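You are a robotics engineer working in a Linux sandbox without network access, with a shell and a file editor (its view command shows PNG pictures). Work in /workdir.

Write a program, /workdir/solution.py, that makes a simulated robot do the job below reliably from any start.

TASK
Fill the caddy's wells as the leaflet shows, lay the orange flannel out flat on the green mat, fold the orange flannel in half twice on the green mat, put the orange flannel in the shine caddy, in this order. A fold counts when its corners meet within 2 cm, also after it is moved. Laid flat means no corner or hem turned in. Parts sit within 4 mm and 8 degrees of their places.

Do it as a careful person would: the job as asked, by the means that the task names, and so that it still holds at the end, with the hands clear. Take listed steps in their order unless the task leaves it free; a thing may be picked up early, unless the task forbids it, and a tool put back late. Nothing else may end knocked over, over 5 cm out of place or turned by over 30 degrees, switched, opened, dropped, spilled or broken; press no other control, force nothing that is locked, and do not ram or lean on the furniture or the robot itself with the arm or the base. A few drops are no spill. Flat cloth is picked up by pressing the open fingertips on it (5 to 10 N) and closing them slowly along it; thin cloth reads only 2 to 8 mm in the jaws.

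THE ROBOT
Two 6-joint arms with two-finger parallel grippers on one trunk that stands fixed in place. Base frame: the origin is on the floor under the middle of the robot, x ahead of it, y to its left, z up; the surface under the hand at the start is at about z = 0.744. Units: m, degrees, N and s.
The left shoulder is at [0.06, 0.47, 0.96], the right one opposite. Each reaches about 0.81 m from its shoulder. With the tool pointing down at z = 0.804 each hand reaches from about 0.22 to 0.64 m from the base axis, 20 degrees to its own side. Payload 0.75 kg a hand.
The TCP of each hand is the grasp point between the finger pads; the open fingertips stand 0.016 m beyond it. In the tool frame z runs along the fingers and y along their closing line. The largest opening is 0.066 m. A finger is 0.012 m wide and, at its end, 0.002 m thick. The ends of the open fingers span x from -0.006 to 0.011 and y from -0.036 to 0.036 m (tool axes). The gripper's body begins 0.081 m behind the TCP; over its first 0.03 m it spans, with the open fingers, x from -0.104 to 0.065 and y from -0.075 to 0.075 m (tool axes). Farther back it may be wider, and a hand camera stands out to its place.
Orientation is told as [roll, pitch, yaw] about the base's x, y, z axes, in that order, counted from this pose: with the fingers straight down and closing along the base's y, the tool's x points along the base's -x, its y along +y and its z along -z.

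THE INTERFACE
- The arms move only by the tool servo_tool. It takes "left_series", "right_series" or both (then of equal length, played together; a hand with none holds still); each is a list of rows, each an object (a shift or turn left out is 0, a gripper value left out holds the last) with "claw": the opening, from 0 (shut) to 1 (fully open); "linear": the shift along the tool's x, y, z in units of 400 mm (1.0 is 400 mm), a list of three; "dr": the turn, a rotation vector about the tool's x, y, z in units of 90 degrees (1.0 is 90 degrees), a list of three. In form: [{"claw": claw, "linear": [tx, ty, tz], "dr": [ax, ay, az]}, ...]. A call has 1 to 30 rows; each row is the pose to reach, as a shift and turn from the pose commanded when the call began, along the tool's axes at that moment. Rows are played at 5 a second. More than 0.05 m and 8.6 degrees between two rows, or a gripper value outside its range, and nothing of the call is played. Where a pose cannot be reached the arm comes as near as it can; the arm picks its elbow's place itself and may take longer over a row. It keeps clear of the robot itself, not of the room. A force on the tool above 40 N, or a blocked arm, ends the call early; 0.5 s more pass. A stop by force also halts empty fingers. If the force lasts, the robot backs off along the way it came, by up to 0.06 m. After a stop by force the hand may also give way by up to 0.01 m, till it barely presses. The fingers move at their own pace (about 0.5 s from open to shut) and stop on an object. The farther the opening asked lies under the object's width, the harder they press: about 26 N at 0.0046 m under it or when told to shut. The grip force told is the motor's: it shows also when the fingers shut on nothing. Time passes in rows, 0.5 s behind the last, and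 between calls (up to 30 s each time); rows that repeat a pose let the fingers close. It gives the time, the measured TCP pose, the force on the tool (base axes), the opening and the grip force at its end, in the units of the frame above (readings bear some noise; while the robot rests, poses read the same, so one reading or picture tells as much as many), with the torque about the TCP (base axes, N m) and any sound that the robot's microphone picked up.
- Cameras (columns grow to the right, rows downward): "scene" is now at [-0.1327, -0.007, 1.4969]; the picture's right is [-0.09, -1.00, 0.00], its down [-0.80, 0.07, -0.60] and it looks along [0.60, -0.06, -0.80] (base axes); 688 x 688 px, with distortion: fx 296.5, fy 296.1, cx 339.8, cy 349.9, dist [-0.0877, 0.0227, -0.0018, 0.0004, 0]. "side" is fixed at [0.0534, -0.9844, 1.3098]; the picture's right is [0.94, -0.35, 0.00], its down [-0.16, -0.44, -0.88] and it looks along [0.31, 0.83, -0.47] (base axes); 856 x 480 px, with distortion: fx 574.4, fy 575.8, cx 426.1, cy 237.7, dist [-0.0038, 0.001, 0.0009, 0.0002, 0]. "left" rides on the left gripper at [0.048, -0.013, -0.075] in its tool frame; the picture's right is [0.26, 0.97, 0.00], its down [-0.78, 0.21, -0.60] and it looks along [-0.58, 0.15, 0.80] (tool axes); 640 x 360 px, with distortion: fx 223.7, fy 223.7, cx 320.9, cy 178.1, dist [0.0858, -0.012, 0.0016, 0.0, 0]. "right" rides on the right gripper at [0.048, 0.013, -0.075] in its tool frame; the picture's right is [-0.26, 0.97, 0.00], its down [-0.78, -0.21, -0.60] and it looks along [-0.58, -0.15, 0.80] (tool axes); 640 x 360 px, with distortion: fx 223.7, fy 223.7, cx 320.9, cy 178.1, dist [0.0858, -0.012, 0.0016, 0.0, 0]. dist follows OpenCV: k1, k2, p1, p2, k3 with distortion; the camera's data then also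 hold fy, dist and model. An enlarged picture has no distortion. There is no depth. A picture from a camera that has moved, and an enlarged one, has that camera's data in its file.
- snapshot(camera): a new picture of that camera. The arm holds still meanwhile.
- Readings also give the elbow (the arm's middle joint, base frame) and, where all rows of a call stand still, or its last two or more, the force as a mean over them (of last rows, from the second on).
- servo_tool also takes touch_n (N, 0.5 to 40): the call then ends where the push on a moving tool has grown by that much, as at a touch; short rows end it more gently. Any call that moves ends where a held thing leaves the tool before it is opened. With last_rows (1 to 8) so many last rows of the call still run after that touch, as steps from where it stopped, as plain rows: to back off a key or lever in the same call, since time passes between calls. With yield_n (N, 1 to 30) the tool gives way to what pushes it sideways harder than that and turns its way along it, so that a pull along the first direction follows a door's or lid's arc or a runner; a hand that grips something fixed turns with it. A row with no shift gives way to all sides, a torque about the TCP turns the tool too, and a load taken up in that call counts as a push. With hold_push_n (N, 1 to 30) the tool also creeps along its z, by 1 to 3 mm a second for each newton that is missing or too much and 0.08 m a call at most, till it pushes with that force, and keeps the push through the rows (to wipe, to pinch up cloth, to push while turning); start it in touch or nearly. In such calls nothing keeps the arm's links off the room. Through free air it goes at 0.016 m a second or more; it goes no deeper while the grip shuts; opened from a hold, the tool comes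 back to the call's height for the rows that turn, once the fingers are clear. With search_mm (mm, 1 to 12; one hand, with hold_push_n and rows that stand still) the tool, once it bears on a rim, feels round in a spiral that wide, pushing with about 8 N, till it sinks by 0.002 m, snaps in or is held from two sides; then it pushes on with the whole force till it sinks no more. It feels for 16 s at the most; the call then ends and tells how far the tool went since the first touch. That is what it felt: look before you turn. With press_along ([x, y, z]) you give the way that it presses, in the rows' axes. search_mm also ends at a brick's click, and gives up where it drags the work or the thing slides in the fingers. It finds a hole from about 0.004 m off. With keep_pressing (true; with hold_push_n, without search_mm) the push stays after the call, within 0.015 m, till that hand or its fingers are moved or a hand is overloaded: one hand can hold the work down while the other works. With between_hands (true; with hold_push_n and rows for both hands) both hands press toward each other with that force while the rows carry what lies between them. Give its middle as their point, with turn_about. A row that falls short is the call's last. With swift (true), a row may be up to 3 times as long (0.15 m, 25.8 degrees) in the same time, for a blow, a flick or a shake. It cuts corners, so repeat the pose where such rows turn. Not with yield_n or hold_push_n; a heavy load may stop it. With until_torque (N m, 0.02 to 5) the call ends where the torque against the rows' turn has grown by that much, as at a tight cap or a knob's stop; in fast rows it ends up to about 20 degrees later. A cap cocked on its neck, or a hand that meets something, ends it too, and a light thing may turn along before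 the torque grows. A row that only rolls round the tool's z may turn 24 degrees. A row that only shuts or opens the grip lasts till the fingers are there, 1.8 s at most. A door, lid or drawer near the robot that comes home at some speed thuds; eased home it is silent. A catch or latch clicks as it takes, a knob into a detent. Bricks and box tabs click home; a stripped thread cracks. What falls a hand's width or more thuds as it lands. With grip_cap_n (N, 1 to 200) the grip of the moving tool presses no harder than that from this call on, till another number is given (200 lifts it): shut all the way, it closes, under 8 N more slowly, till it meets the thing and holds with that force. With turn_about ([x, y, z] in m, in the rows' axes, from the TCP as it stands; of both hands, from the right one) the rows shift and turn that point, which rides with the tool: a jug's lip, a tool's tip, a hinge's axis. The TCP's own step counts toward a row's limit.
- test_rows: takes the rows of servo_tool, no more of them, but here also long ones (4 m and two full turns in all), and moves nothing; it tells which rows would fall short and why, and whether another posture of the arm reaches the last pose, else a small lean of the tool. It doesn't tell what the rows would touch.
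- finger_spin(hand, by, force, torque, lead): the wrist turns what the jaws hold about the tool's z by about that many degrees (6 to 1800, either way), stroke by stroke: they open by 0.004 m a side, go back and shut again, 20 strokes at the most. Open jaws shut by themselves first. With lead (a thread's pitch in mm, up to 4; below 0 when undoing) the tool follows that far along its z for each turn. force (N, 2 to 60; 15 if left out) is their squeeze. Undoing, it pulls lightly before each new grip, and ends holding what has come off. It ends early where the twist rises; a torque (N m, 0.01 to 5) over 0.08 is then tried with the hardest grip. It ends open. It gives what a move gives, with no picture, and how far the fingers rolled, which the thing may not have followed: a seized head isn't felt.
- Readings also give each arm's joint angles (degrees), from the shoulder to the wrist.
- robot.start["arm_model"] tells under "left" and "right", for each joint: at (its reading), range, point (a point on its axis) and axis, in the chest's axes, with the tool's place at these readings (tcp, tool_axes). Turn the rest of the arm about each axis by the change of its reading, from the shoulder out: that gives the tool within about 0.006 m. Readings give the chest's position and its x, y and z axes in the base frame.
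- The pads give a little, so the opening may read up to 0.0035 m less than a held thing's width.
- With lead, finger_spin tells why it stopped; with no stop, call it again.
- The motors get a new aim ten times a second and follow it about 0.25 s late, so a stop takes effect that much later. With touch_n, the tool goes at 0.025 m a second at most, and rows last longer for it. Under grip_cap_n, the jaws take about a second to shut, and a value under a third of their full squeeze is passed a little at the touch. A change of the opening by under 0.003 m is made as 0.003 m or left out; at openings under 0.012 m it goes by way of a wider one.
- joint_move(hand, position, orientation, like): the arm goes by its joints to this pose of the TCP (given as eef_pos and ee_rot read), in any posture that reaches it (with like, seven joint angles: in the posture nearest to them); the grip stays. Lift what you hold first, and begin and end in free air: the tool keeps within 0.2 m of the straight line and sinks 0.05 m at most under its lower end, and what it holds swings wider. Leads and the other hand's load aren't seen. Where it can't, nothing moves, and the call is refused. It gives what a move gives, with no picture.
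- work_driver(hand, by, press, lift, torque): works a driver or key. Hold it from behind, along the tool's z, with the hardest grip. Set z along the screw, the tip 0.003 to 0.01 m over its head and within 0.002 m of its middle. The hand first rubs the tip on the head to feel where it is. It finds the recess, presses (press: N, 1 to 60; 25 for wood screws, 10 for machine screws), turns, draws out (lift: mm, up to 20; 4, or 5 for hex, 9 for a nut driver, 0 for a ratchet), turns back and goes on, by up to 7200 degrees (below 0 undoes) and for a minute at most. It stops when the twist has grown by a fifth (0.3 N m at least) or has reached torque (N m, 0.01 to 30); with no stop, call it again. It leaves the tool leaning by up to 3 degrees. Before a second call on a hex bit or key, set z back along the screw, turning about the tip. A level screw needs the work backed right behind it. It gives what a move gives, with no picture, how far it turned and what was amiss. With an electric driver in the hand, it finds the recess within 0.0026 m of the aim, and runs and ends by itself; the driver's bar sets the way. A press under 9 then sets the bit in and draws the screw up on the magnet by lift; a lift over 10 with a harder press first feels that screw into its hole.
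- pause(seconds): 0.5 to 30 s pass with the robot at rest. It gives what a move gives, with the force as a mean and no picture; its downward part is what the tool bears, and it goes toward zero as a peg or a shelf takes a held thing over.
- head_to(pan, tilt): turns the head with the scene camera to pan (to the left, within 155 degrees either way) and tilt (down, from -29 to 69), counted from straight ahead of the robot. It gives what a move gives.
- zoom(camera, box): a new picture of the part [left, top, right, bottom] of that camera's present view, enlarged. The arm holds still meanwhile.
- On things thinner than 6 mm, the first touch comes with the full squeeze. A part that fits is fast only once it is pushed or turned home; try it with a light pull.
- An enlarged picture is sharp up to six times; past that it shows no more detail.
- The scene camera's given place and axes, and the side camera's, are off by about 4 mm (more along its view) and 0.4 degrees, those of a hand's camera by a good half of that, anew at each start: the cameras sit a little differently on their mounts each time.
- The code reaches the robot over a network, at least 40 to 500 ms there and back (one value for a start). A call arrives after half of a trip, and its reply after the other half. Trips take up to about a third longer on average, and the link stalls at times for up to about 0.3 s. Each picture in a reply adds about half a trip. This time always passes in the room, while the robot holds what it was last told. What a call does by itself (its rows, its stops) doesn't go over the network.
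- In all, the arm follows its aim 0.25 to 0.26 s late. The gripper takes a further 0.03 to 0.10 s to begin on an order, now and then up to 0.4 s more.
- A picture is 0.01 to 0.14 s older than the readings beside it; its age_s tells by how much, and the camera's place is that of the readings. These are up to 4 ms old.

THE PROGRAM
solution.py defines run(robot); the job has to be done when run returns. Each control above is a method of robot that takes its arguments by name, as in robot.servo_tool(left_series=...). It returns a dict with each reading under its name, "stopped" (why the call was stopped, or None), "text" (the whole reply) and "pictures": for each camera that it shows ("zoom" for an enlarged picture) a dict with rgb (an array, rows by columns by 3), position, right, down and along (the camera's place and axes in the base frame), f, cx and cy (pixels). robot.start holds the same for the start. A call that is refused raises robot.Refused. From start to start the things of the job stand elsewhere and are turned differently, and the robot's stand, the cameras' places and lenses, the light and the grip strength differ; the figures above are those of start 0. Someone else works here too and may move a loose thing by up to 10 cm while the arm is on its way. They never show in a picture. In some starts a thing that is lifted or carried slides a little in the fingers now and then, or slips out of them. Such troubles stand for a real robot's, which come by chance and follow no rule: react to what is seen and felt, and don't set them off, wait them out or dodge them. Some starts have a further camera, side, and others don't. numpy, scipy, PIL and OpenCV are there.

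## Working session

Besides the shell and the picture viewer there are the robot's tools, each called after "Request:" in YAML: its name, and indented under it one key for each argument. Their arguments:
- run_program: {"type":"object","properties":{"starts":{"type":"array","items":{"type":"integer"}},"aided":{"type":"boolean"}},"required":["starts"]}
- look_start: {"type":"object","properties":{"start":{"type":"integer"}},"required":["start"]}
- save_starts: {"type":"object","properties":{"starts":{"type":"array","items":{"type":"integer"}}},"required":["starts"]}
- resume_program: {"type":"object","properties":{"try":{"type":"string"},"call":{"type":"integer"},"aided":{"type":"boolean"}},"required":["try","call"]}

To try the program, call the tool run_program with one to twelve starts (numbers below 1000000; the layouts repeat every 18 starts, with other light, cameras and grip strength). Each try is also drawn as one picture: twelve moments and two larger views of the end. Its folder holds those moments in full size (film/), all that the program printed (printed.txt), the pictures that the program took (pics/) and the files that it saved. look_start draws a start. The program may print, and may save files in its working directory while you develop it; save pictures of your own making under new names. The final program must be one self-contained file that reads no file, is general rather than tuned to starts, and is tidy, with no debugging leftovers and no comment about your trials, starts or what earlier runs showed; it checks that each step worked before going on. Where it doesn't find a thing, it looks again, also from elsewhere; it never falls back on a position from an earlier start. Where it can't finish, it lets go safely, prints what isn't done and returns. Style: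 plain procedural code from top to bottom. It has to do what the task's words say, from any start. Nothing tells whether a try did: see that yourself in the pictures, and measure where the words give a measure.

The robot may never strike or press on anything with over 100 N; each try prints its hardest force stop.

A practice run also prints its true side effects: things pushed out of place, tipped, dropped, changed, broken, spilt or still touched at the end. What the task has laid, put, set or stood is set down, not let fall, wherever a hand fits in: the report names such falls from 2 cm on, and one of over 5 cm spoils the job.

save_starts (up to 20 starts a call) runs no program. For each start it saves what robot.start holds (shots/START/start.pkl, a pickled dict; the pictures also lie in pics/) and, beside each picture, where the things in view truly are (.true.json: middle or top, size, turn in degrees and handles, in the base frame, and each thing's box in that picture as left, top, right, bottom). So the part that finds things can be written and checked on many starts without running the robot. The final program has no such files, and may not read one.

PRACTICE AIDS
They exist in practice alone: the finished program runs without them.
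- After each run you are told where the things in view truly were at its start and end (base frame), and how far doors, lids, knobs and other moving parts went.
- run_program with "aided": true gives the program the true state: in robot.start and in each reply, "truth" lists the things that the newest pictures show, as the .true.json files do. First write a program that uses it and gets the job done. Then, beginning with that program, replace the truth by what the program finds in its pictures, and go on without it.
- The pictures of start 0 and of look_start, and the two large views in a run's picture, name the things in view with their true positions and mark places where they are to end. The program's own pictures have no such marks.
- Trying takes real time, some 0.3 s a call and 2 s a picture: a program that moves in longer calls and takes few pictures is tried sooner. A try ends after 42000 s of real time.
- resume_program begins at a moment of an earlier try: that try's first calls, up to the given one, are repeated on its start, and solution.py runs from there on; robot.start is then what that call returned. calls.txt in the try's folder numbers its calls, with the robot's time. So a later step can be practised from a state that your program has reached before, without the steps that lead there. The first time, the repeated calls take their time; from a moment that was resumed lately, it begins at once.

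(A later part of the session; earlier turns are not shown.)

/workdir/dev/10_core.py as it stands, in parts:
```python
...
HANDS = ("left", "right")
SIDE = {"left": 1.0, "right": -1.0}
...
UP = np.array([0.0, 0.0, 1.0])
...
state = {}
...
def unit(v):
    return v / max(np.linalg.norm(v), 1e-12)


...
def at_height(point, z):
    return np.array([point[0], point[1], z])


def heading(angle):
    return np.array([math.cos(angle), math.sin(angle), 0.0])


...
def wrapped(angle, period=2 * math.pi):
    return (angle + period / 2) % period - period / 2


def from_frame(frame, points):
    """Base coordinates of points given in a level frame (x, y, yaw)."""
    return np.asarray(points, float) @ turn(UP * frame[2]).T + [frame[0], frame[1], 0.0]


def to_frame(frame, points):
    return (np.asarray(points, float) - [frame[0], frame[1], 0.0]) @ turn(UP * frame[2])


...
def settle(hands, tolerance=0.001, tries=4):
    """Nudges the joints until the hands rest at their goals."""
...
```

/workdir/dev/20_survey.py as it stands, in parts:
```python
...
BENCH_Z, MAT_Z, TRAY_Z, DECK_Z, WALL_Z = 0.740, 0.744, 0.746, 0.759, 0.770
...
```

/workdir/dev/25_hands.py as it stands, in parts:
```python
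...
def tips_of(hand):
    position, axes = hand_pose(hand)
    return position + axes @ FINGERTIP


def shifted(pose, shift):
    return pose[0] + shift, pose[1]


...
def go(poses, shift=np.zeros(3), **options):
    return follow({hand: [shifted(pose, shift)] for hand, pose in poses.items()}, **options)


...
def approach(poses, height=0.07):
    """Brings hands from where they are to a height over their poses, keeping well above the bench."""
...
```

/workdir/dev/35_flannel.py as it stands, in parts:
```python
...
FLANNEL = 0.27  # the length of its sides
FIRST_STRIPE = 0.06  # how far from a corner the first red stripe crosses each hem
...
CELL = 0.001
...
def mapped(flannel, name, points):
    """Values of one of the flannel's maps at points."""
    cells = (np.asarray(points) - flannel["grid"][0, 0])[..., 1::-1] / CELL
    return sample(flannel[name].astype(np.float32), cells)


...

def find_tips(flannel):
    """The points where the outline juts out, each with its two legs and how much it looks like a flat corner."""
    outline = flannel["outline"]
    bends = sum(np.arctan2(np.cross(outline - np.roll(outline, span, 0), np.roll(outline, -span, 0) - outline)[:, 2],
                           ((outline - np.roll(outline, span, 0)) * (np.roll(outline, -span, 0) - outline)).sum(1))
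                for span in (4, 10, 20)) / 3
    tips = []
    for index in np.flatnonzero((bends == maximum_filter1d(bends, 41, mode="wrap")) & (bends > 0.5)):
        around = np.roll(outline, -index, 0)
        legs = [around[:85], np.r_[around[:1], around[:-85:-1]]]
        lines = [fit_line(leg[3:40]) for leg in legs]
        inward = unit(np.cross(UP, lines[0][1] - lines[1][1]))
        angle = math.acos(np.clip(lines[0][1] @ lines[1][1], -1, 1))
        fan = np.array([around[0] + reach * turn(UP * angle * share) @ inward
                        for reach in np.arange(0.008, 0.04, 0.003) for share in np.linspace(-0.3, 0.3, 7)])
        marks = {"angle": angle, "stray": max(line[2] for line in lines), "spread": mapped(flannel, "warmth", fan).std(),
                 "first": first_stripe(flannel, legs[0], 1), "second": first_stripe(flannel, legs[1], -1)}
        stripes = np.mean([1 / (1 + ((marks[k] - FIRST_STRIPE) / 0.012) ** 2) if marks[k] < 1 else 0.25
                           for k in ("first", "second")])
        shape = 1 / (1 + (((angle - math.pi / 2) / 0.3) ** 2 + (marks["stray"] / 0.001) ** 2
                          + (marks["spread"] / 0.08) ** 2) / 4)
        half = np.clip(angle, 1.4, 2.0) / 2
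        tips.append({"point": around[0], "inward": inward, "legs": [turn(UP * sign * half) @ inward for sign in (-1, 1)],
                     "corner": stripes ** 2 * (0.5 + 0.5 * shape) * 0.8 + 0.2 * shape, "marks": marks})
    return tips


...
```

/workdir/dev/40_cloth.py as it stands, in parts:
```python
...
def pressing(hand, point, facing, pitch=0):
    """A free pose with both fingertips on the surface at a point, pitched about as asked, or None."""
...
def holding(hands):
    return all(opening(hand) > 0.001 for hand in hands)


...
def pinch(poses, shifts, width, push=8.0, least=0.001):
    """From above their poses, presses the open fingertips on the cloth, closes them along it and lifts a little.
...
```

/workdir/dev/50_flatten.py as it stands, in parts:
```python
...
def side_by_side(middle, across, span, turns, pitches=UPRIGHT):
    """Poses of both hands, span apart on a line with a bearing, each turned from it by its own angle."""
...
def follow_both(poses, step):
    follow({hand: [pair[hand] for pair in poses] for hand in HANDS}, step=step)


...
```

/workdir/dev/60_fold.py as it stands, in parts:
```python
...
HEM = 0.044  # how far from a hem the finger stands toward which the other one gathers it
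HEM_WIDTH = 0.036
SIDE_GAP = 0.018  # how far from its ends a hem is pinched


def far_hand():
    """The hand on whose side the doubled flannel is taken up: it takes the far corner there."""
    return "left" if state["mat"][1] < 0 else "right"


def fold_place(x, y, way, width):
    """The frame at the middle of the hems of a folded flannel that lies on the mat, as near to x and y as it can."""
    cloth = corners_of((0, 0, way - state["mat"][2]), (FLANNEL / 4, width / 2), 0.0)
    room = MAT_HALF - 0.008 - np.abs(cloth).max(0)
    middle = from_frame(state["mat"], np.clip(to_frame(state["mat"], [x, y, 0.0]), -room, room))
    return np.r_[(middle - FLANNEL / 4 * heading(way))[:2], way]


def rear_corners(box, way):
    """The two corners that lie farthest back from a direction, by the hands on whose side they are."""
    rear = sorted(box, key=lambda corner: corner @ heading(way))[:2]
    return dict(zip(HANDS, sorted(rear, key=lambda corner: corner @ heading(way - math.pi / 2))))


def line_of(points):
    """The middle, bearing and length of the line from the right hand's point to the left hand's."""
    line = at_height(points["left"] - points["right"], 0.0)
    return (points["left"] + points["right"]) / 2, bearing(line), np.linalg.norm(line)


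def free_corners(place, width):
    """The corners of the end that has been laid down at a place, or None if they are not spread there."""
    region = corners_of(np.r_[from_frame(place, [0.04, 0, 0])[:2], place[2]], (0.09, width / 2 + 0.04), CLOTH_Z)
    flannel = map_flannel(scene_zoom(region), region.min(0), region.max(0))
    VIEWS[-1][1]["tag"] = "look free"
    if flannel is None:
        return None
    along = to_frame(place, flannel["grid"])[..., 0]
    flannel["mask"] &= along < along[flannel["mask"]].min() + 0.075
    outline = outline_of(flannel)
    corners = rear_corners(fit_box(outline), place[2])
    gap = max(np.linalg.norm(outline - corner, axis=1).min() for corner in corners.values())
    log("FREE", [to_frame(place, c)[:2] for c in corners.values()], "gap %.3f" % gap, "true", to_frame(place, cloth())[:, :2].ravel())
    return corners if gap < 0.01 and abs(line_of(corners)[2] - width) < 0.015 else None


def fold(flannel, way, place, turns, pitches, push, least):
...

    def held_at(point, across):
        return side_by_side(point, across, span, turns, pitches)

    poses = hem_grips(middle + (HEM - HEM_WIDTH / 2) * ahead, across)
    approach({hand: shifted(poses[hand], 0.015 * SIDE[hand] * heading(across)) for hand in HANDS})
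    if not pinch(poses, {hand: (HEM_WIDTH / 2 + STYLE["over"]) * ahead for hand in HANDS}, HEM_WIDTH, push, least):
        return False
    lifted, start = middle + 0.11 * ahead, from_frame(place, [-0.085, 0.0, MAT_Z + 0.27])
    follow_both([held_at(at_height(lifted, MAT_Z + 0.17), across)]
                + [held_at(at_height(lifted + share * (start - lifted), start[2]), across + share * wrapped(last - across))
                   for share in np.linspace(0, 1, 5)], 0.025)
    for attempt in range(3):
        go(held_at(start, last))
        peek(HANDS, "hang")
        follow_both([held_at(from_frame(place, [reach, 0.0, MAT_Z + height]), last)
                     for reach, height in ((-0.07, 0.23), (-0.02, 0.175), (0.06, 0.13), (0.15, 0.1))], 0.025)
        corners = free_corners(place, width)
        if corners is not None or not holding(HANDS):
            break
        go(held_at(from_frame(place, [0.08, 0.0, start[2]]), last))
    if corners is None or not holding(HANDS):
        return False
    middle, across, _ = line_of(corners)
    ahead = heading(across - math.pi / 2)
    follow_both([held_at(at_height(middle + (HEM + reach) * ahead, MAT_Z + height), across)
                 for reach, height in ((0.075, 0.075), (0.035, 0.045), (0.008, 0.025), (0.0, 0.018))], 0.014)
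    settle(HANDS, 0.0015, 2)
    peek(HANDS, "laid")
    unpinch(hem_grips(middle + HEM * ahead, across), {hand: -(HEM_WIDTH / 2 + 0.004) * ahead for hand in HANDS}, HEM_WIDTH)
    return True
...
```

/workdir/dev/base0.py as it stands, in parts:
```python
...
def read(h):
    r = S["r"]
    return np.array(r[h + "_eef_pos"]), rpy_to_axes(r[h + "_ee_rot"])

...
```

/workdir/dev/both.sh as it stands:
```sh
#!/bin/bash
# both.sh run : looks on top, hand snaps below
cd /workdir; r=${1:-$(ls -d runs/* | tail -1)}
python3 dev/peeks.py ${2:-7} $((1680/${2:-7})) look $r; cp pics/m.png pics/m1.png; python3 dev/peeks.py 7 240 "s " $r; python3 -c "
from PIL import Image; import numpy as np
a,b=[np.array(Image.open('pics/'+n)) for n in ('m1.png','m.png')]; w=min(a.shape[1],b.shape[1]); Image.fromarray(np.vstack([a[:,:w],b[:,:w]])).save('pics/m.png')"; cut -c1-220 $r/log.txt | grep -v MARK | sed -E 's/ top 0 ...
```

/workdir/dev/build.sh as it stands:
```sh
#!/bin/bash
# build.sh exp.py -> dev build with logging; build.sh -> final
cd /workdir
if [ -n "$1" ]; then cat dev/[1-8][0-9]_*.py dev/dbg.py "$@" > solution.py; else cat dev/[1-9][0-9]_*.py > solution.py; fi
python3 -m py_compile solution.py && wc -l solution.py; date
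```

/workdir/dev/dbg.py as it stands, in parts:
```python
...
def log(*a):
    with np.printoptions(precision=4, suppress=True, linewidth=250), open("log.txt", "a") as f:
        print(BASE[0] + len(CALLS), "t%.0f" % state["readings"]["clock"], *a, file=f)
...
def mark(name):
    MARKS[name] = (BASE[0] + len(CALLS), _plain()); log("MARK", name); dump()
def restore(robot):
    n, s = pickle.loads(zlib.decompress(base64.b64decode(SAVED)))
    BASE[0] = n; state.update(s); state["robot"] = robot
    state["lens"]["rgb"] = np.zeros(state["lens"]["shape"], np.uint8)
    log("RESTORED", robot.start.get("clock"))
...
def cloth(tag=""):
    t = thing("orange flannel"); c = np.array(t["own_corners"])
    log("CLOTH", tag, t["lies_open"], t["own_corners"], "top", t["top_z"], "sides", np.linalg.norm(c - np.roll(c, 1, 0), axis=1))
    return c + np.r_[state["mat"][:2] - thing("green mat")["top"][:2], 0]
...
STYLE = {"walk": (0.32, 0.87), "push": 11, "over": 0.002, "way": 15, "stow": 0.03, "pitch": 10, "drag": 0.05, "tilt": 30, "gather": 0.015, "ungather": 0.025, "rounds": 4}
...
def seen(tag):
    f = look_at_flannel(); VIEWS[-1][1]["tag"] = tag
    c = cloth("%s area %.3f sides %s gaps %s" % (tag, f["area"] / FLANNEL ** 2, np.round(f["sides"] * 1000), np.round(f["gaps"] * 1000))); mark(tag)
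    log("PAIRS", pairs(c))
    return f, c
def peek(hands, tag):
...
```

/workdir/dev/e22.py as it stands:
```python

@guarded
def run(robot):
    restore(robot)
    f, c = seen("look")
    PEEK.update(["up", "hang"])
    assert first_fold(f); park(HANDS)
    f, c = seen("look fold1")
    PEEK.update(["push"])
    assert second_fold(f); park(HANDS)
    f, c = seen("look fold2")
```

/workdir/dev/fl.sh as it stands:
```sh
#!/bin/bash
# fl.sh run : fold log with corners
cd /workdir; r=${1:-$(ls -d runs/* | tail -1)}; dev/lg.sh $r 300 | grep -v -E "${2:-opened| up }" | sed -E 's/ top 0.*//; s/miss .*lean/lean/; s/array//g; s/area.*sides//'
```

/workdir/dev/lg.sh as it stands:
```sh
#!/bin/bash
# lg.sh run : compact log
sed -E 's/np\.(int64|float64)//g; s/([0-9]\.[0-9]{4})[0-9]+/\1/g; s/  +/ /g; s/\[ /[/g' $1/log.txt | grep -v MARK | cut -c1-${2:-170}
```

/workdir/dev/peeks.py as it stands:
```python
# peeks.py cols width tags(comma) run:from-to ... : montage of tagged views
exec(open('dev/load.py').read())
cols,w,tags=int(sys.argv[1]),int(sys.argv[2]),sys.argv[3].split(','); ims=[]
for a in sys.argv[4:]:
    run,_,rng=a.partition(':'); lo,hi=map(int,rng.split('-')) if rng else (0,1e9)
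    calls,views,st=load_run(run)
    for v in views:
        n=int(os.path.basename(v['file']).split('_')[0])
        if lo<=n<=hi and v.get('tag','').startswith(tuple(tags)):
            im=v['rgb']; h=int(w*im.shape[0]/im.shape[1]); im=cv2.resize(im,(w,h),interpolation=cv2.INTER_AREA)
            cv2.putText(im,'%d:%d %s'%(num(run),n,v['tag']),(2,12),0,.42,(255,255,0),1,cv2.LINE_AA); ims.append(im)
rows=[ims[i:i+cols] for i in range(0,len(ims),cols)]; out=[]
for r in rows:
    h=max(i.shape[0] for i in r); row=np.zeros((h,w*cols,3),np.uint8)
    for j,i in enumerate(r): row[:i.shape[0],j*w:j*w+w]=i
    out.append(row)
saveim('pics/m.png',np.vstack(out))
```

View /workdir/pics/m.png

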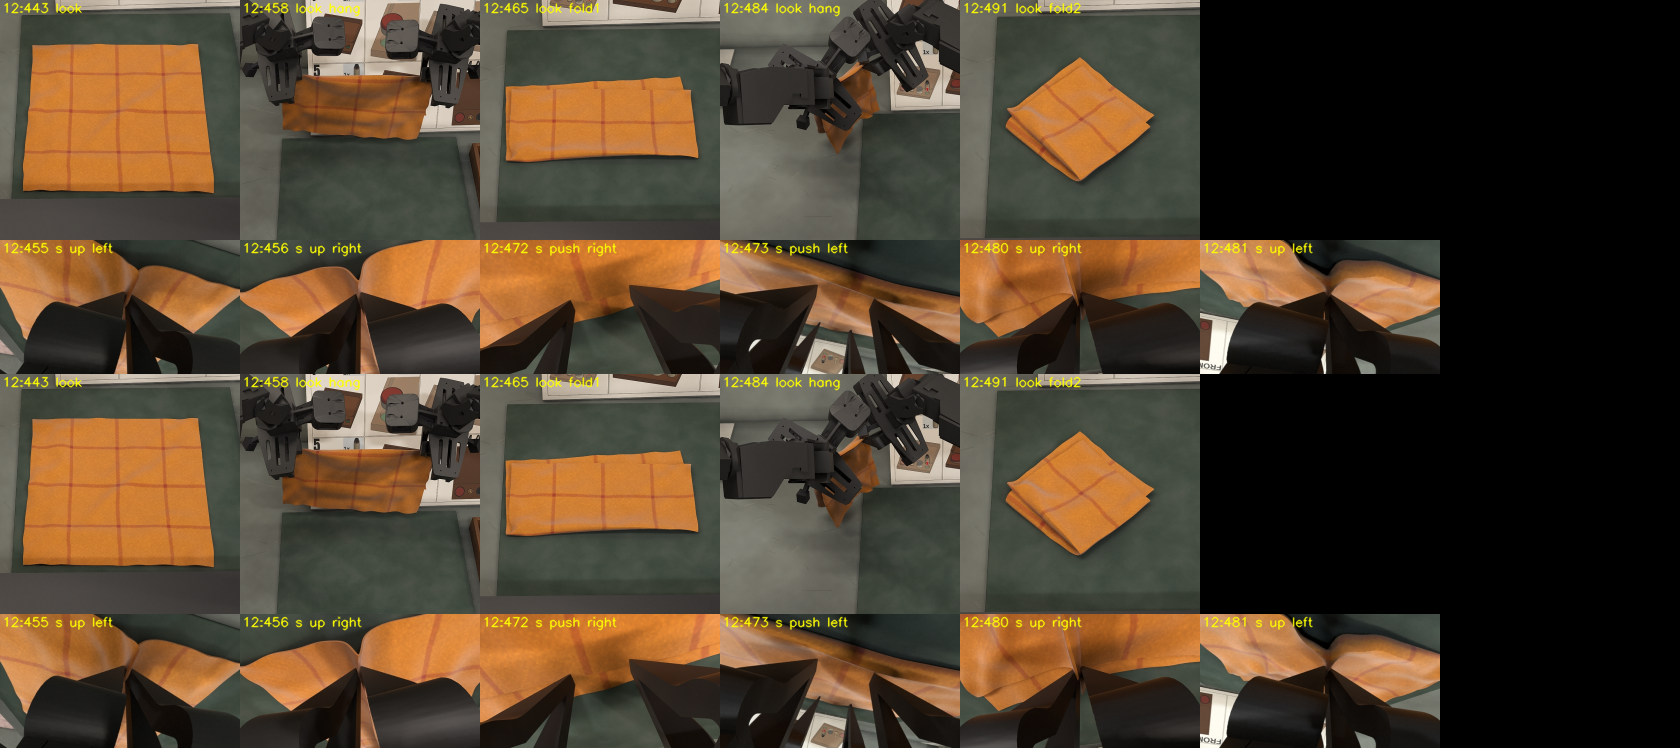

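```bash
cd /workdir && dev/both.sh runs/043_start12 7; dev/fl.sh runs/043_start12 "opened|REFUSED|File|~|CLOTH 0"
```

```text
388 t678 RESTORED 678.6
390 t678 CLOTH look area 1.035 sides [272. 273. 277. 273.] gaps [1. 3. 1. 0.] 0.98 [[0.233, 0.078, 0.747], [0.505, 0.074, 0.746], [0.502, -0.201, 0.747], [0.227, -0.193, 0.745]]
390 t678 PAIRS [271. 272. 275. 275. 385. 388.]
396 t691    push left [0.2591 0.0625 0.7479] miss [ 1. -4.  2.] lean 14 Fz 14.0 w 0.0364 0.6
396 t691    push right [ 0.2583 -0.1717  0.7496] miss [2.7 2.2 3.6] lean 14 Fz 7.1 w 0.0362 0.8
398 t695    shut left [0.2677 0.0584 0.7479] miss [ 9.8 -8.2  2. ] lean 14 Fz 9.2 w 0.0022 33.0
398 t695    shut right [ 0.275  -0.1709  0.7493] miss [19.3  3.1  3.3] lean 14 Fz 9.9 w 0.002 32.9
401 t698    up left [0.2784 0.0631 0.7693] miss [ 0.4 -3.3  3.4] lean 14 Fz -5.6 w 0.0022 32.8
402 t698    up right [ 0.2782 -0.1727  0.7706] miss [2.6 1.5 4.6] lean 14 Fz -3.6 w 0.002 33.4
406 t705 CLOTH hang 0.08 [[0.225, 0.084, 0.999], [0.251, 0.077, 0.778], [0.24, -0.192, 0.775], [0.216, -0.191, 0.998]] top 1.023 sides [0.2751 0.2226 0.2692 0.2243]
408 t709 CLOTH  0.58 [[0.459, 0.08, 0.829], [0.34, 0.081, 0.745], [0.341, -0.194, 0.745], [0.454, -0.193, 0.83]]
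408 t709 FREE [array([-0.0002,  0.1356]), array([-0.0031, -0.1434])] gap 0.006 true [ 0.1446  0.1338  0.0256  0.1354  0.0253 -0.1396  0.1383 -0.1391]
410 t713    laid left [0.3546 0.0662 0.7628] miss [-0.9  0.2  0.8] lean 14 Fz -4.0 w 0.0022 32.9
410 t713    laid right [ 0.3542 -0.1747  0.7625] miss [-0.   0.3  0.5] lean 14 Fz -6.0 w 0.002 32.8
412 t719    opened left [0.3472 0.0655 0.7493] miss [-8.7 -0.2  3.4] lean 14 Fz 9.5 w 0.0439 0.0
412 t719    opened right [ 0.3511 -0.1706  0.7503] miss [-3.6  3.8  4.3] lean 14 Fz 8.6 w 0.0433 0.1
418 t728 CLOTH look fold1 area 0.528 sides [281. 136. 278. 135.] gaps [2. 1. 4. 0.] 0.5 [[0.314, 0.078, 0.749], [0.314, 0.082, 0.745], [0.307, -0.196, 0.745], [0.31, -0.196, 0.748]]
418 t728 PAIRS [  4.   6. 274. 274. 278. 278.]
424 t740    push left [0.4094 0.0541 0.7488] miss [ 0.9 -2.5  4.8] lean 0 Fz 12.9 w 0.036 1.2
425 t740    push right [0.3125 0.0653 0.752 ] miss [3.9 5.8 3.5] lean 34 Fz 11.6 w 0.036 0.4
428 t745    shut left [0.4139 0.0393 0.7488] miss [  5.4 -17.4   4.8] lean 0 Fz 13.4 w 0.0031 32.9
428 t745    shut right [0.3158 0.059  0.7522] miss [ 7.  -1.1  3.5] lean 34 Fz 11.5 w 0.0032 32.8
431 t748    up left [0.4065 0.0358 0.7636] miss [-1.2 -1.1 -0.4] lean 0 Fz 1.3 w 0.0031 33.2
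432 t748    up right [0.3117 0.0374 0.7672] miss [ 3.8 -1.8 -1.3] lean 34 Fz -5.1 w 0.0031 32.9
436 t756 CLOTH hang 0.08 [[0.211, -0.005, 1.0], [0.204, -0.02, 0.992], [0.206, -0.017, 0.774], [0.24, -0.012, 0.777]] top 1.025 sides [0.225  0.0184 0.218  0.0345]
438 t760 CLOTH  0.38 [[0.441, -0.068, 0.831], [0.434, -0.083, 0.824], [0.265, -0.077, 0.75], [0.293, -0.04, 0.745]]
438 t760 FREE [array([-0.0198,  0.0538]), array([-0.0259, -0.1001])] gap 0.003 true [ 0.1403 -0.0468  0.1373 -0.0631 -0.0277 -0.1003 -0.01   -0.0574]
441 t765 CLOTH hang 0.07 [[0.21, -0.005, 1.001], [0.203, -0.02, 0.992], [0.191, -0.028, 0.776], [0.233, -0.01, 0.778]] top 1.025 sides [0.2242 0.0188 0.2165 0.0457]
443 t769 CLOTH  0.38 [[0.44, -0.069, 0.832], [0.433, -0.084, 0.824], [0.263, -0.078, 0.75], [0.292, -0.037, 0.746]]
443 t769 FREE [array([-0.0212,  0.0557]), array([-0.0274, -0.1009])] gap 0.003 true [ 0.1395 -0.0481  0.1366 -0.0644 -0.0294 -0.1018 -0.0117 -0.0547]
446 t773 CLOTH hang 0.08 [[0.211, -0.006, 0.999], [0.204, -0.021, 0.99], [0.198, -0.025, 0.773], [0.243, -0.008, 0.775]] top 1.024 sides [0.2263 0.0188 0.2171 0.0481]
448 t777 CLOTH  0.38 [[0.44, -0.069, 0.832], [0.433, -0.083, 0.824], [0.264, -0.078, 0.751], [0.287, -0.034, 0.745]]
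448 t777 FREE [array([-0.0226,  0.0576]), array([-0.0254, -0.1008])] gap 0.002 true [ 0.1395 -0.0481  0.1363 -0.0634 -0.0284 -0.1015 -0.0173 -0.0531]
449 t780 Traceback (most recent call last):
  File "solution.py", line 1928, in run
    f(robot)
    ~^^^^^^^
  File "solution.py", line 1984, in run
    assert second_fold(f); park(HANDS)
           ~~~~~~~~~~~^^^
AssertionError

388 t678 RESTORED 678.6
390 t678 CLOTH look  [272. 273. 277. 273.] gaps [1. 3. 1. 0.] 0.98 [[0.233, 0.078, 0.747], [0.505, 0.074, 0.746], [0.502, -0.201, 0.747], [0.227, -0.193, 0.745]]
390 t678 PAIRS [271. 272. 275. 275. 385. 388.]
396 t691 push left [0.2591 0.0625 0.7479] lean 14 Fz 14.0 w 0.0364 0.6
396 t691 push right [0.2583 -0.1717 0.7496] lean 14 Fz 7.1 w 0.0362 0.8
398 t695 shut left [0.2677 0.0584 0.7479] lean 14 Fz 9.2 w 0.0022 33.0
398 t695 shut right [0.275 -0.1709 0.7493] lean 14 Fz 9.9 w 0.002 32.9
401 t698 up left [0.2784 0.0631 0.7693] lean 14 Fz -5.6 w 0.0022 32.8
402 t698 up right [0.2782 -0.1727 0.7706] lean 14 Fz -3.6 w 0.002 33.4
406 t705 CLOTH hang 0.08 [[0.225, 0.084, 0.999], [0.251, 0.077, 0.778], [0.24, -0.192, 0.775], [0.216, -0.191, 0.998]] top 1.023 sides [0.2751 0.2226 0.2692 0.2243]
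408 t709 FREE [([-0.0002, 0.1356]), ([-0.0031, -0.1434])] gap 0.006 true [0.1446 0.1338 0.0256 0.1354 0.0253 -0.1396 0.1383 -0.1391]
410 t713 laid left [0.3546 0.0662 0.7628] lean 14 Fz -4.0 w 0.0022 32.9
410 t713 laid right [0.3542 -0.1747 0.7625] lean 14 Fz -6.0 w 0.002 32.8
418 t728 CLOTH look fold1  [281. 136. 278. 135.] gaps [2. 1. 4. 0.] 0.5 [[0.314, 0.078, 0.749], [0.314, 0.082, 0.745], [0.307, -0.196, 0.745], [0.31, -0.196, 0.748]]
418 t728 PAIRS [4. 6. 274. 274. 278. 278.]
424 t740 push left [0.4094 0.0541 0.7488] lean 0 Fz 12.9 w 0.036 1.2
425 t740 push right [0.3125 0.0653 0.752 ] lean 34 Fz 11.6 w 0.036 0.4
428 t745 shut left [0.4139 0.0393 0.7488] lean 0 Fz 13.4 w 0.0031 32.9
428 t745 shut right [0.3158 0.059 0.7522] lean 34 Fz 11.5 w 0.0032 32.8
431 t748 up left [0.4065 0.0358 0.7636] lean 0 Fz 1.3 w 0.0031 33.2
432 t748 up right [0.3117 0.0374 0.7672] lean 34 Fz -5.1 w 0.0031 32.9
436 t756 CLOTH hang 0.08 [[0.211, -0.005, 1.0], [0.204, -0.02, 0.992], [0.206, -0.017, 0.774], [0.24, -0.012, 0.777]] top 1.025 sides [0.225 0.0184 0.218 0.0345]
438 t760 FREE [([-0.0198, 0.0538]), ([-0.0259, -0.1001])] gap 0.003 true [0.1403 -0.0468 0.1373 -0.0631 -0.0277 -0.1003 -0.01 -0.0574]
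441 t765 CLOTH hang 0.07 [[0.21, -0.005, 1.001], [0.203, -0.02, 0.992], [0.191, -0.028, 0.776], [0.233, -0.01, 0.778]] top 1.025 sides [0.2242 0.0188 0.2165 0.0457]
443 t769 FREE [([-0.0212, 0.0557]), ([-0.0274, -0.1009])] gap 0.003 true [0.1395 -0.0481 0.1366 -0.0644 -0.0294 -0.1018 -0.0117 -0.0547]
446 t773 CLOTH hang 0.08 [[0.211, -0.006, 0.999], [0.204, -0.021, 0.99], [0.198, -0.025, 0.773], [0.243, -0.008, 0.775]] top 1.024 sides [0.2263 0.0188 0.2171 0.0481]
448 t777 FREE [([-0.0226, 0.0576]), ([-0.0254, -0.1008])] gap 0.002 true [0.1395 -0.0481 0.1363 -0.0634 -0.0284 -0.1015 -0.0173 -0.0531]
449 t780 Traceback (most recent call last):
 f(robot)
 assert second_fold(f); park(HANDS)
AssertionError
```

View /workdir/pics/m.png

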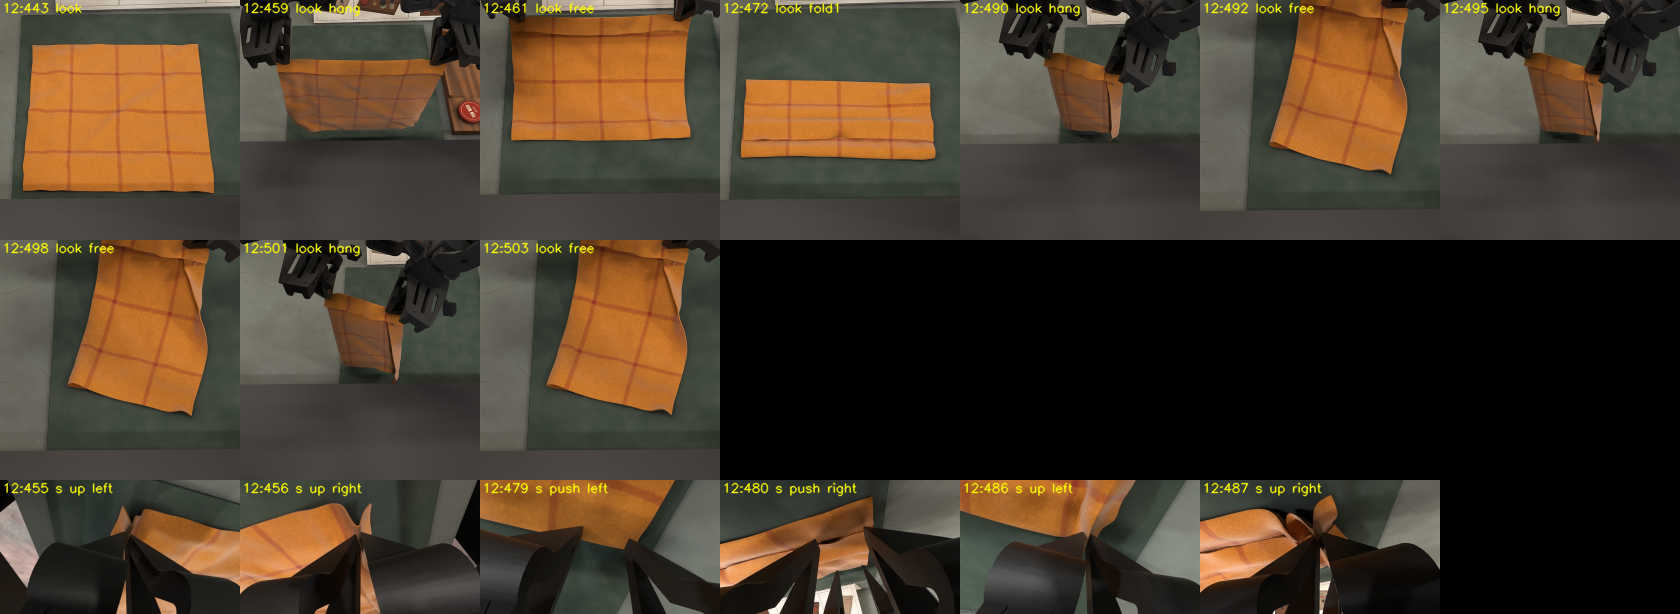

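```bash
cd /workdir && ls runs/043_start12/pics | tail -22 | tr '\n' ' '; python3 - <<'E'
import cv2,glob,numpy as np
fs=sorted(glob.glob('runs/043_start12/pics/*zoom.png'))
print(fs)
E
cat dev/peeks.py; ls runs/043_start12/film
```

```text
472_zoom.json 472_zoom.png 479_zoom.json 479_zoom.png 480_zoom.json 480_zoom.png 486_zoom.json 486_zoom.png 487_zoom.json 487_zoom.png 490_zoom.json 490_zoom.png 492_zoom.json 492_zoom.png 495_zoom.json 495_zoom.png 498_zoom.json 498_zoom.png 501_zoom.json 501_zoom.png 503_zoom.json 503_zoom.png ['runs/043_start12/pics/441_zoom.png', 'runs/043_start12/pics/443_zoom.png', 'runs/043_start12/pics/455_zoom.png', 'runs/043_start12/pics/456_zoom.png', 'runs/043_start12/pics/459_zoom.png', 'runs/043_start12/pics/461_zoom.png', 'runs/043_start12/pics/472_zoom.png', 'runs/043_start12/pics/479_zoom.png', 'runs/043_start12/pics/480_zoom.png', 'runs/043_start12/pics/486_zoom.png', 'runs/043_start12/pics/487_zoom.png', 'runs/043_start12/pics/490_zoom.png', 'runs/043_start12/pics/492_zoom.png', 'runs/043_start12/pics/495_zoom.png', 'runs/043_start12/pics/498_zoom.png', 'runs/043_start12/pics/501_zoom.png', 'runs/043_start12/pics/503_zoom.png']
# peeks.py cols width tags(comma) run:from-to ... : montage of tagged views
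exec(open('dev/load.py').read())
cols,w,tags=int(sys.argv[1]),int(sys.argv[2]),sys.argv[3].split(','); ims=[]
for a in sys.argv[4:]:
    run,_,rng=a.partition(':'); lo,hi=map(int,rng.split('-')) if rng else (0,1e9)
    calls,views,st=load_run(run)
    for v in views:
        n=int(os.path.basename(v['file']).split('_')[0])
        if lo<=n<=hi and v.get('tag','').startswith(tuple(tags)):
            im=v['rgb']; h=int(w*im.shape[0]/im.shape[1]); im=cv2.resize(im,(w,h),interpolation=cv2.INTER_AREA)
            cv2.putText(im,'%d:%d %s'%(num(run),n,v['tag']),(2,12),0,.42,(255,255,0),1,cv2.LINE_AA); ims.append(im)
rows=[ims[i:i+cols] for i in range(0,len(ims),cols)]; out=[]
for r in rows:
    h=max(i.shape[0] for i in r); row=np.zeros((h,w*cols,3),np.uint8)
    for j,i in enumerate(r): row[:i.shape[0],j*w:j*w+w]=i
    out.append(row)
saveim('pics/m.png',np.vstack(out))
00_678s.png
01_678s.png
02_679s.png
03_679s.png
04_715s.png
05_715s.png
06_728s.png
07_728s.png
08_769s.png
09_769s.png
10_780s.png
11_780s.png
```

```bash
cd /workdir && python3 - <<'E'
import cv2,numpy as np
ims=[cv2.resize(cv2.imread('runs/043_start12/pics/%d_zoom.png'%n),(560,560)) for n in (472,490,492)]
f=[cv2.imread('runs/043_start12/film/%s.png'%n) for n in ('05_715s','09_769s','11_780s')]
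print([x.shape for x in f])
f=[cv2.resize(x,(560,int(560*x.shape[0]/x.shape[1]))) for x in f]
h=max(x.shape[0] for x in f); f=[np.vstack([x,np.zeros((h-x.shape[0],560,3),np.uint8)]) for x in f]
cv2.imwrite('pics/m.png',np.vstack([np.hstack(ims),np.hstack(f)]))
E
```

```text
[(400, 640, 3), (400, 640, 3), (400, 640, 3)]
```

View /workdir/pics/m.png

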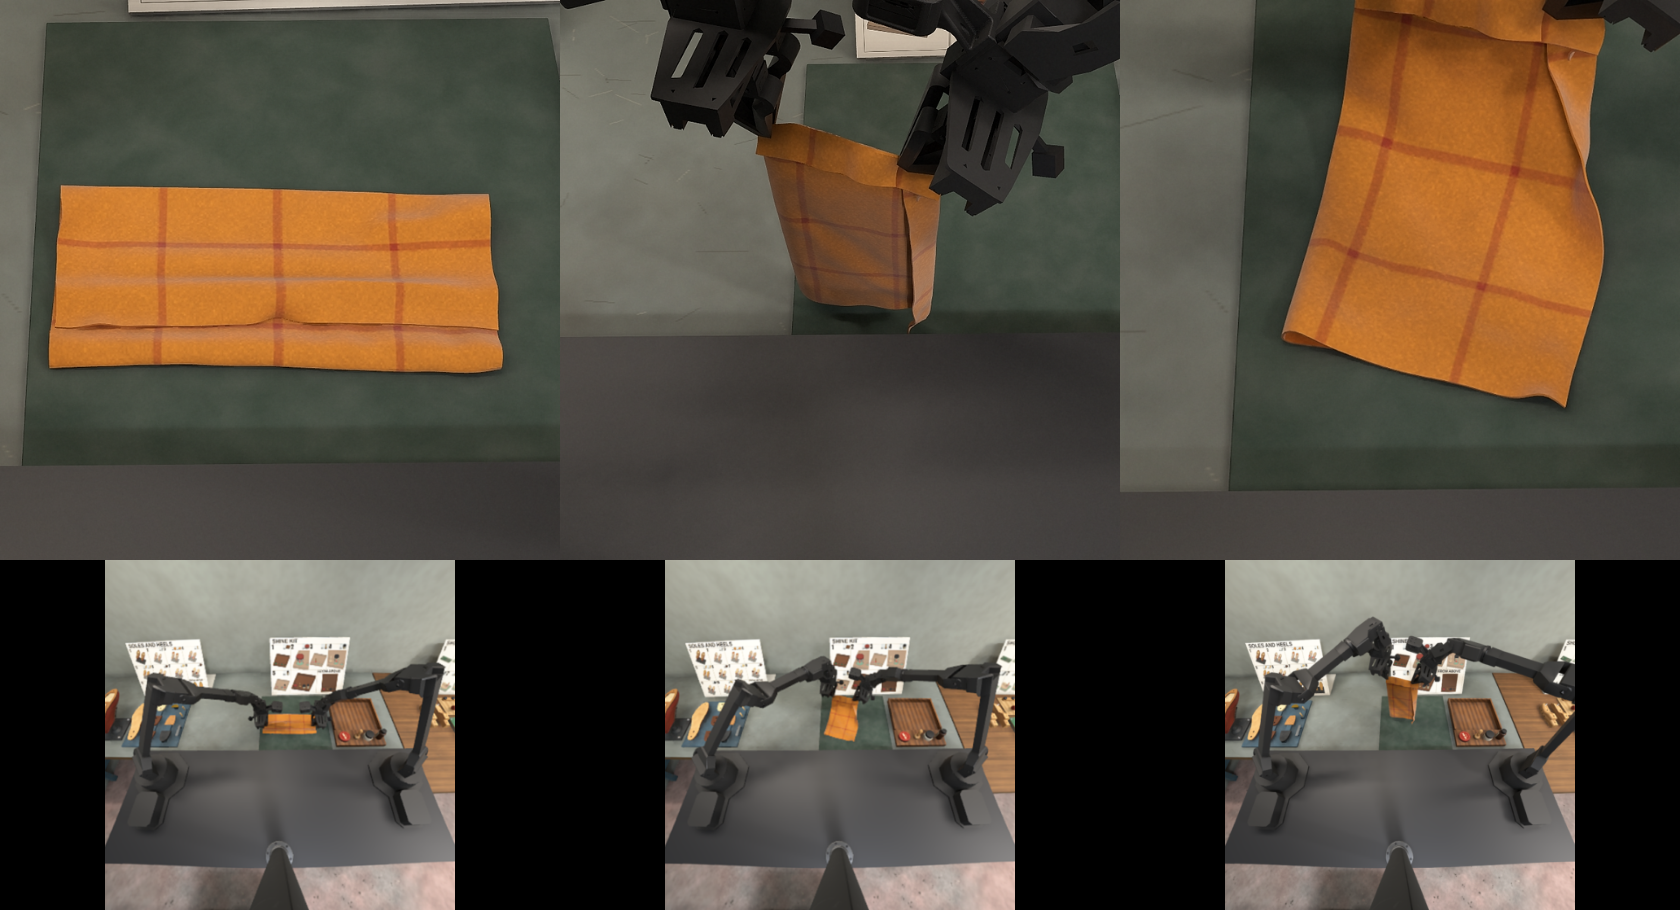

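```bash
cd /workdir
python3 - <<'E'
import re
s=open('dev/35_flannel.py').read()
s=s.replace('''def find_tips(flannel):''','''def stripe_depths(flannel, start, end):
    """How far to the left of a line a stripe runs along it, near its start, its middle and its end."""
    depths = np.arange(0.018, 0.095, CELL)
    lines = start + np.linspace(0.04, 0.96, 60)[:, None, None] * (end - start) + depths[:, None] * np.cross(UP, unit(end - start))
    redness = np.median(mapped(flannel, "stripes", lines).reshape(3, 20, -1), 1)
    return depths[gaussian_filter1d(redness, 1.5, axis=1).argmax(1)]


def find_tips(flannel):''')
open('dev/35_flannel.py','w').write(s)
s=open('dev/60_fold.py').read()
s=s.replace('''    log("FREE", [to_frame(place, c)[:2] for c in corners.values()], "gap %.3f" % gap, "true", to_frame(place, cloth())[:, :2].ravel())
    return corners if gap < 0.01 and abs(line_of(corners)[2] - width) < 0.015 else None''','''    tucked = np.abs(stripe_depths(flannel, corners["left"], corners["right"]) - FIRST_STRIPE).max()
    log("FREE", np.ravel([to_frame(place, c)[:2] for c in corners.values()]), "gap %.3f" % gap, stripe_depths(flannel, corners["left"], corners["right"]), "true", to_frame(place, cloth())[:, :2].ravel())
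    return corners if max(gap, tucked) < 0.01 and abs(line_of(corners)[2] - width) < 0.015 else None''')
open('dev/60_fold.py','w').write(s)
E
cat > dev/e26.py <<'E'

@guarded
def run(robot):
    restore(robot)
    f, c = seen("look")
    place = fold_place(0.38, -0.05 * SIDE[far_hand()], state["mat"][2], FLANNEL)
    turns, pitches = {"left": math.pi, "right": 0.0}, {hand: 14 for hand in HANDS}
    middle, across, width = line_of(rear_corners(f["box"], place[2]))
    ahead, span, last = heading(across - math.pi / 2), width - 2 * SIDE_GAP, place[2] + math.pi / 2
    def hem_grips(point, across):
        return {hand: pressing(hand, point + SIDE[hand] * span / 2 * heading(across), across + turns[hand], pitches[hand]) for hand in HANDS}
    def held_at(point, across):
        return side_by_side(point, across, span, turns, pitches)
    def at(reach, height):
        return held_at(from_frame(place, [reach, 0.0, MAT_Z + height]), last)
    poses = hem_grips(middle + (HEM - HEM_WIDTH / 2) * ahead, across)
    approach({hand: shifted(poses[hand], 0.015 * SIDE[hand] * heading(across)) for hand in HANDS})
    assert pinch(poses, {hand: (HEM_WIDTH / 2 + STYLE["over"]) * ahead for hand in HANDS}, HEM_WIDTH, 8, 0.001)
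    follow_both([at(0.05, 0.17), at(0.05, 0.27), at(-0.1, 0.27)], 0.025)
    mark("hanging")
    A = [(-0.1, 0.252), (-0.005, 0.228), (0.04, 0.195), (0.08, 0.155), (0.12, 0.125), (0.16, 0.1)]
    B = [(-0.1, 0.245), (-0.005, 0.215), (0.04, 0.185), (0.08, 0.15), (0.12, 0.12), (0.16, 0.1)]
    C = [(-0.1, 0.262), (-0.005, 0.235), (0.04, 0.2), (0.08, 0.16), (0.12, 0.125), (0.16, 0.1)]
    for name, path, step in (("A", A, 0.06), ("B", B, 0.06), ("C", C, 0.06), ("A", A, 0.02), ("A", A, 0.06), ("B", B, 0.06), ("C", C, 0.06)):
        go(at(*path[0]), step=0.02); settle(HANDS, 0.002, 1)
        log("TRY", name, step, tips_of("left"), tips_of("right"))
        follow_both([at(*p) for p in path[1:]], step)
        free_corners(place, width)
        go(at(0.08, 0.27))
        go(at(-0.06, 0.27))
E
dev/build.sh dev/_state.py dev/e26.py
```

```text
2013 solution.py
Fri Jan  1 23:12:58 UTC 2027
```

Request:
resume_program:
  try: "034_start12"
  call: 388
  aided: true

```text
start 12: the program ran to its end; ended at 768 s after 51 calls; force stops 0; side effects: flannel is still touched; picture: runs/044_start12/film.png
truly, at the start (base frame, m): wax tin middle [0.24, 0.217, 0.753], turned 143.0 degrees; dauber middle [0.265, 0.424, 0.779], turned 169.0 degrees; cream jar middle [0.317, 0.267, 0.764], turned -90.0 degrees; edge dye bottle middle [0.333, 0.174, 0.777], turned -100.0 degrees; orange flannel middle [0.496, 0.279, 0.756], its own corners [[0.525, 0.268, 0.741], [0.498, 0.177, 0.741], [0.547, 0.194, 0.744], [0.43, 0.31, 0.741]], 29% lying open; green mat top [0.395, -0.085, 0.744], turned -90.0 degrees; caddy top [0.425, -0.41, 0.746], turned -90.0 degrees; steel shank middle [0.33, 0.523, 0.76], turned 0.0 degrees; heel dowel middle [0.423, 0.525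, 0.769], turned 0.0 degrees; heel dowel middle [0.468, 0.525, 0.769], turned 0.0 degrees; cork filler middle [0.397, 0.586, 0.76], turned 0.0 degrees; rubber top piece middle [0.294, 0.585, 0.762], turned 0.0 degrees
truly, at the end (base frame, m): wax tin middle [0.28, -0.327, 0.759], turned 19.0 degrees; dauber middle [0.28, -0.39, 0.785], turned 131.0 degrees; cream jar middle [0.279, -0.447, 0.77], turned 111.0 degrees; edge dye bottle middle [0.279, -0.505, 0.783], turned 118.0 degrees; orange flannel middle [0.251, -0.056, 0.908], its own corners [[0.249, 0.081, 0.999], [0.249, 0.077, 0.781], [0.234, -0.194, 0.777], [0.248, -0.192, 0.997]], 10% lying open; green mat top [0.395, -0.085, 0.744], turned -90.0 degrees; caddy top [0.424, -0.41, 0.746], turned -90.0 degrees; shine caddy middle [0.384, -0.41, 0.756], turned -90.0 degrees
```

```bash
cd /workdir && R=$(ls -d runs/* | tail -1); python3 dev/peeks.py 7 240 "look free" $R; grep -E "TRY|FREE|Error|MARK" $R/log.txt
```

```text
390 t678 MARK look
402 t703 MARK hanging
404 t705 TRY A 0.06 [0.2123 0.07   0.9962] [ 0.2134 -0.171   0.9974]
406 t708 FREE [-0.0112  0.1303 -0.0099 -0.1421] gap 0.003 [0.061 0.062 0.063] true [ 0.1556  0.1328 -0.0114  0.1326 -0.0117 -0.1424  0.1553 -0.1392]
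410 t715 TRY B 0.06 [0.212  0.0706 0.9882] [ 0.2133 -0.17    0.9885]
412 t718 FREE [-0.0143  0.1302 -0.0143 -0.1416] gap 0.004 [0.061 0.061 0.063] true [ 0.1566  0.1318 -0.0144  0.1326 -0.0157 -0.1414  0.1543 -0.1392]
415 t724 TRY C 0.06 [0.212  0.0689 1.0059] [ 0.2139 -0.1714  1.0065]
417 t727 FREE [-0.0077  0.1105 -0.0073 -0.1417] gap 0.012 [0.061 0.062 0.063] true [ 0.1556  0.1318  0.0086  0.1265 -0.0087 -0.1424  0.1543 -0.1402]
420 t732 TRY A 0.02 [0.2109 0.0696 0.9966] [ 0.2132 -0.1715  0.9972]
422 t737 FREE [-0.0195  0.133  -0.0257 -0.1394] gap 0.004 [0.06  0.061 0.063] true [ 0.1536  0.1308 -0.0204  0.1336 -0.0267 -0.1394  0.1543 -0.1392]
425 t743 TRY A 0.06 [0.2124 0.0693 0.9971] [ 0.214  -0.1719  0.9963]
427 t746 FREE [-0.0147  0.1299 -0.0164 -0.1419] gap 0.005 [0.06  0.062 0.064] true [ 0.1536  0.1318 -0.0154  0.1316 -0.0167 -0.1424  0.1553 -0.1392]
430 t752 TRY B 0.06 [0.212  0.07   0.9889] [ 0.2136 -0.1719  0.9904]
432 t755 FREE [-0.0126  0.1313 -0.0162 -0.1406] gap 0.005 [0.06  0.061 0.063] true [ 0.1556  0.1318 -0.0134  0.1326 -0.0167 -0.1404  0.1533 -0.1392]
435 t760 TRY C 0.06 [0.2122 0.0696 1.0064] [ 0.2134 -0.1711  1.0073]
437 t764 FREE [-0.0108  0.1041 -0.0151 -0.1387] gap 0.012 [0.06  0.062 0.063] true [ 0.1566  0.1318  0.0126  0.1255 -0.0167 -0.1394  0.1543 -0.1402]
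```

View /workdir/pics/m.png

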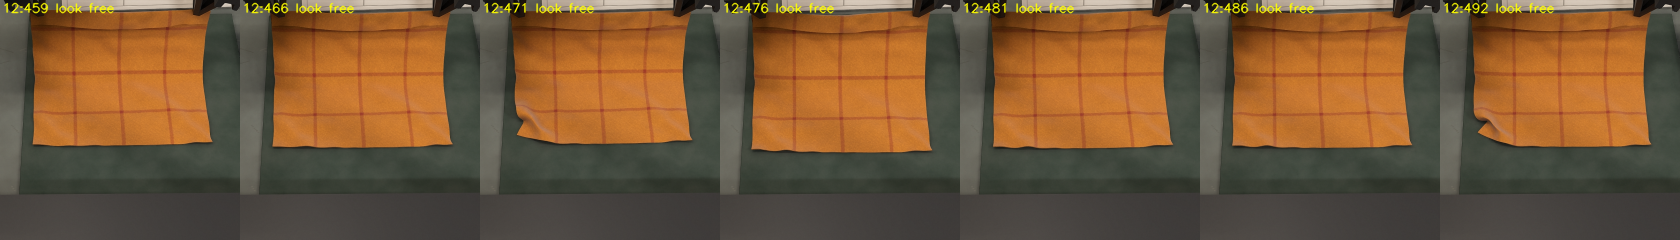

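```bash
cd /workdir && python3 - <<'E'
s=open('dev/60_fold.py').read()
old=s[s.index('    lifted, start = middle + 0.11'):s.index('    if corners is None or not holding(HANDS):\n        return False')]
new='''    lifted, start = middle + 0.11 * ahead, from_frame(place, [-0.06, 0.0, MAT_Z + 0.27])
    follow_both([held_at(at_height(lifted, MAT_Z + 0.17), across)]
                + [held_at(at_height(lifted + share * (start - lifted), start[2]), across + share * wrapped(last - across))
                   for share in np.linspace(0, 1, 5)], 0.025)
    for lower in (0.0, 0.007, -0.005, 0.014):
        path = [held_at(from_frame(place, [reach, 0.0, MAT_Z + height - lower * (reach < 0.1)]), last) for reach, height in BRUSH]
        follow_both([held_at(start, last), path[0]], 0.025)
        peek(HANDS, "hang")
        follow_both(path[1:], 0.06)
        corners = free_corners(place, width)
        if corners is not None or not holding(HANDS):
            break
        go(held_at(from_frame(place, [0.09, 0.0, start[2]]), last))
'''
s=s.replace(old,new)
s=s.replace('''SIDE_GAP = 0.018  # how far from its ends a hem is pinched
''','''SIDE_GAP = 0.018  # how far from its ends a hem is pinched
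# Reach and height of the hands as they lay down the free half. Its hem has to brush the mat first, or it tucks under.
BRUSH = ((-0.087, 0.248), (0.008, 0.222), (0.053, 0.19), (0.093, 0.152), (0.133, 0.122), (0.173, 0.1))
''')
open('dev/60_fold.py','w').write(s)
E
dev/build.sh dev/_state.py dev/e22.py
```

```text
1996 solution.py
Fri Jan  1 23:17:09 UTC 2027
```

Request:
resume_program:
  try: "034_start12"
  call: 388
  aided: true

```text
start 12: the program ran to its end; ended at 763 s after 55 calls; force stops 0; side effects: flannel is still touched; picture: runs/045_start12/film.png
truly, at the start (base frame, m): wax tin middle [0.24, 0.217, 0.753], turned 143.0 degrees; dauber middle [0.265, 0.424, 0.779], turned 169.0 degrees; cream jar middle [0.317, 0.267, 0.764], turned -90.0 degrees; edge dye bottle middle [0.333, 0.174, 0.777], turned -100.0 degrees; orange flannel middle [0.496, 0.279, 0.756], its own corners [[0.525, 0.268, 0.741], [0.498, 0.177, 0.741], [0.547, 0.194, 0.744], [0.43, 0.31, 0.741]], 29% lying open; green mat top [0.395, -0.085, 0.744], turned -90.0 degrees; caddy top [0.425, -0.41, 0.746], turned -90.0 degrees; steel shank middle [0.33, 0.523, 0.76], turned 0.0 degrees; heel dowel middle [0.423, 0.525, 0.769], turned 0.0 degrees; heel dowel middle [0.468, 0.525, 0.769], turned 0.0 degrees; cork filler middle [0.397, 0.586, 0.76], turned 0.0 degrees; rubber top piece middle [0.294, 0.585, 0.762], turned 0.0 degrees
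truly, at the end (base frame, m): wax tin middle [0.28, -0.327, 0.759], turned 19.0 degrees; dauber middle [0.28, -0.39, 0.785], turned 131.0 degrees; cream jar middle [0.279, -0.447, 0.77], turned 111.0 degrees; edge dye bottle middle [0.279, -0.505, 0.783], turned 118.0 degrees; orange flannel middle [0.359, -0.055, 0.752], its own corners [[0.331, 0.057, 0.756], [0.309, 0.04, 0.748], [0.254, -0.161, 0.749], [0.287, -0.172, 0.747]], 46% lying open; green mat top [0.395, -0.085, 0.744], turned -90.0 degrees; caddy top [0.424, -0.41, 0.746], turned -90.0 degrees; leaflet middle [0.684, -0.172, 0.873], turned -89.0 degrees; shine caddy middle [0.384, -0.41, 0.756], turned -90.0 degrees
Traceback (most recent call last):
  File "solution.py", line 1939, in run
    f(robot)
    ~^^^^^^^
  File "solution.py", line 1995, in run
    assert second_fold(f); park(HANDS)
           ~~~~~~~~~~~^^^
AssertionError
```

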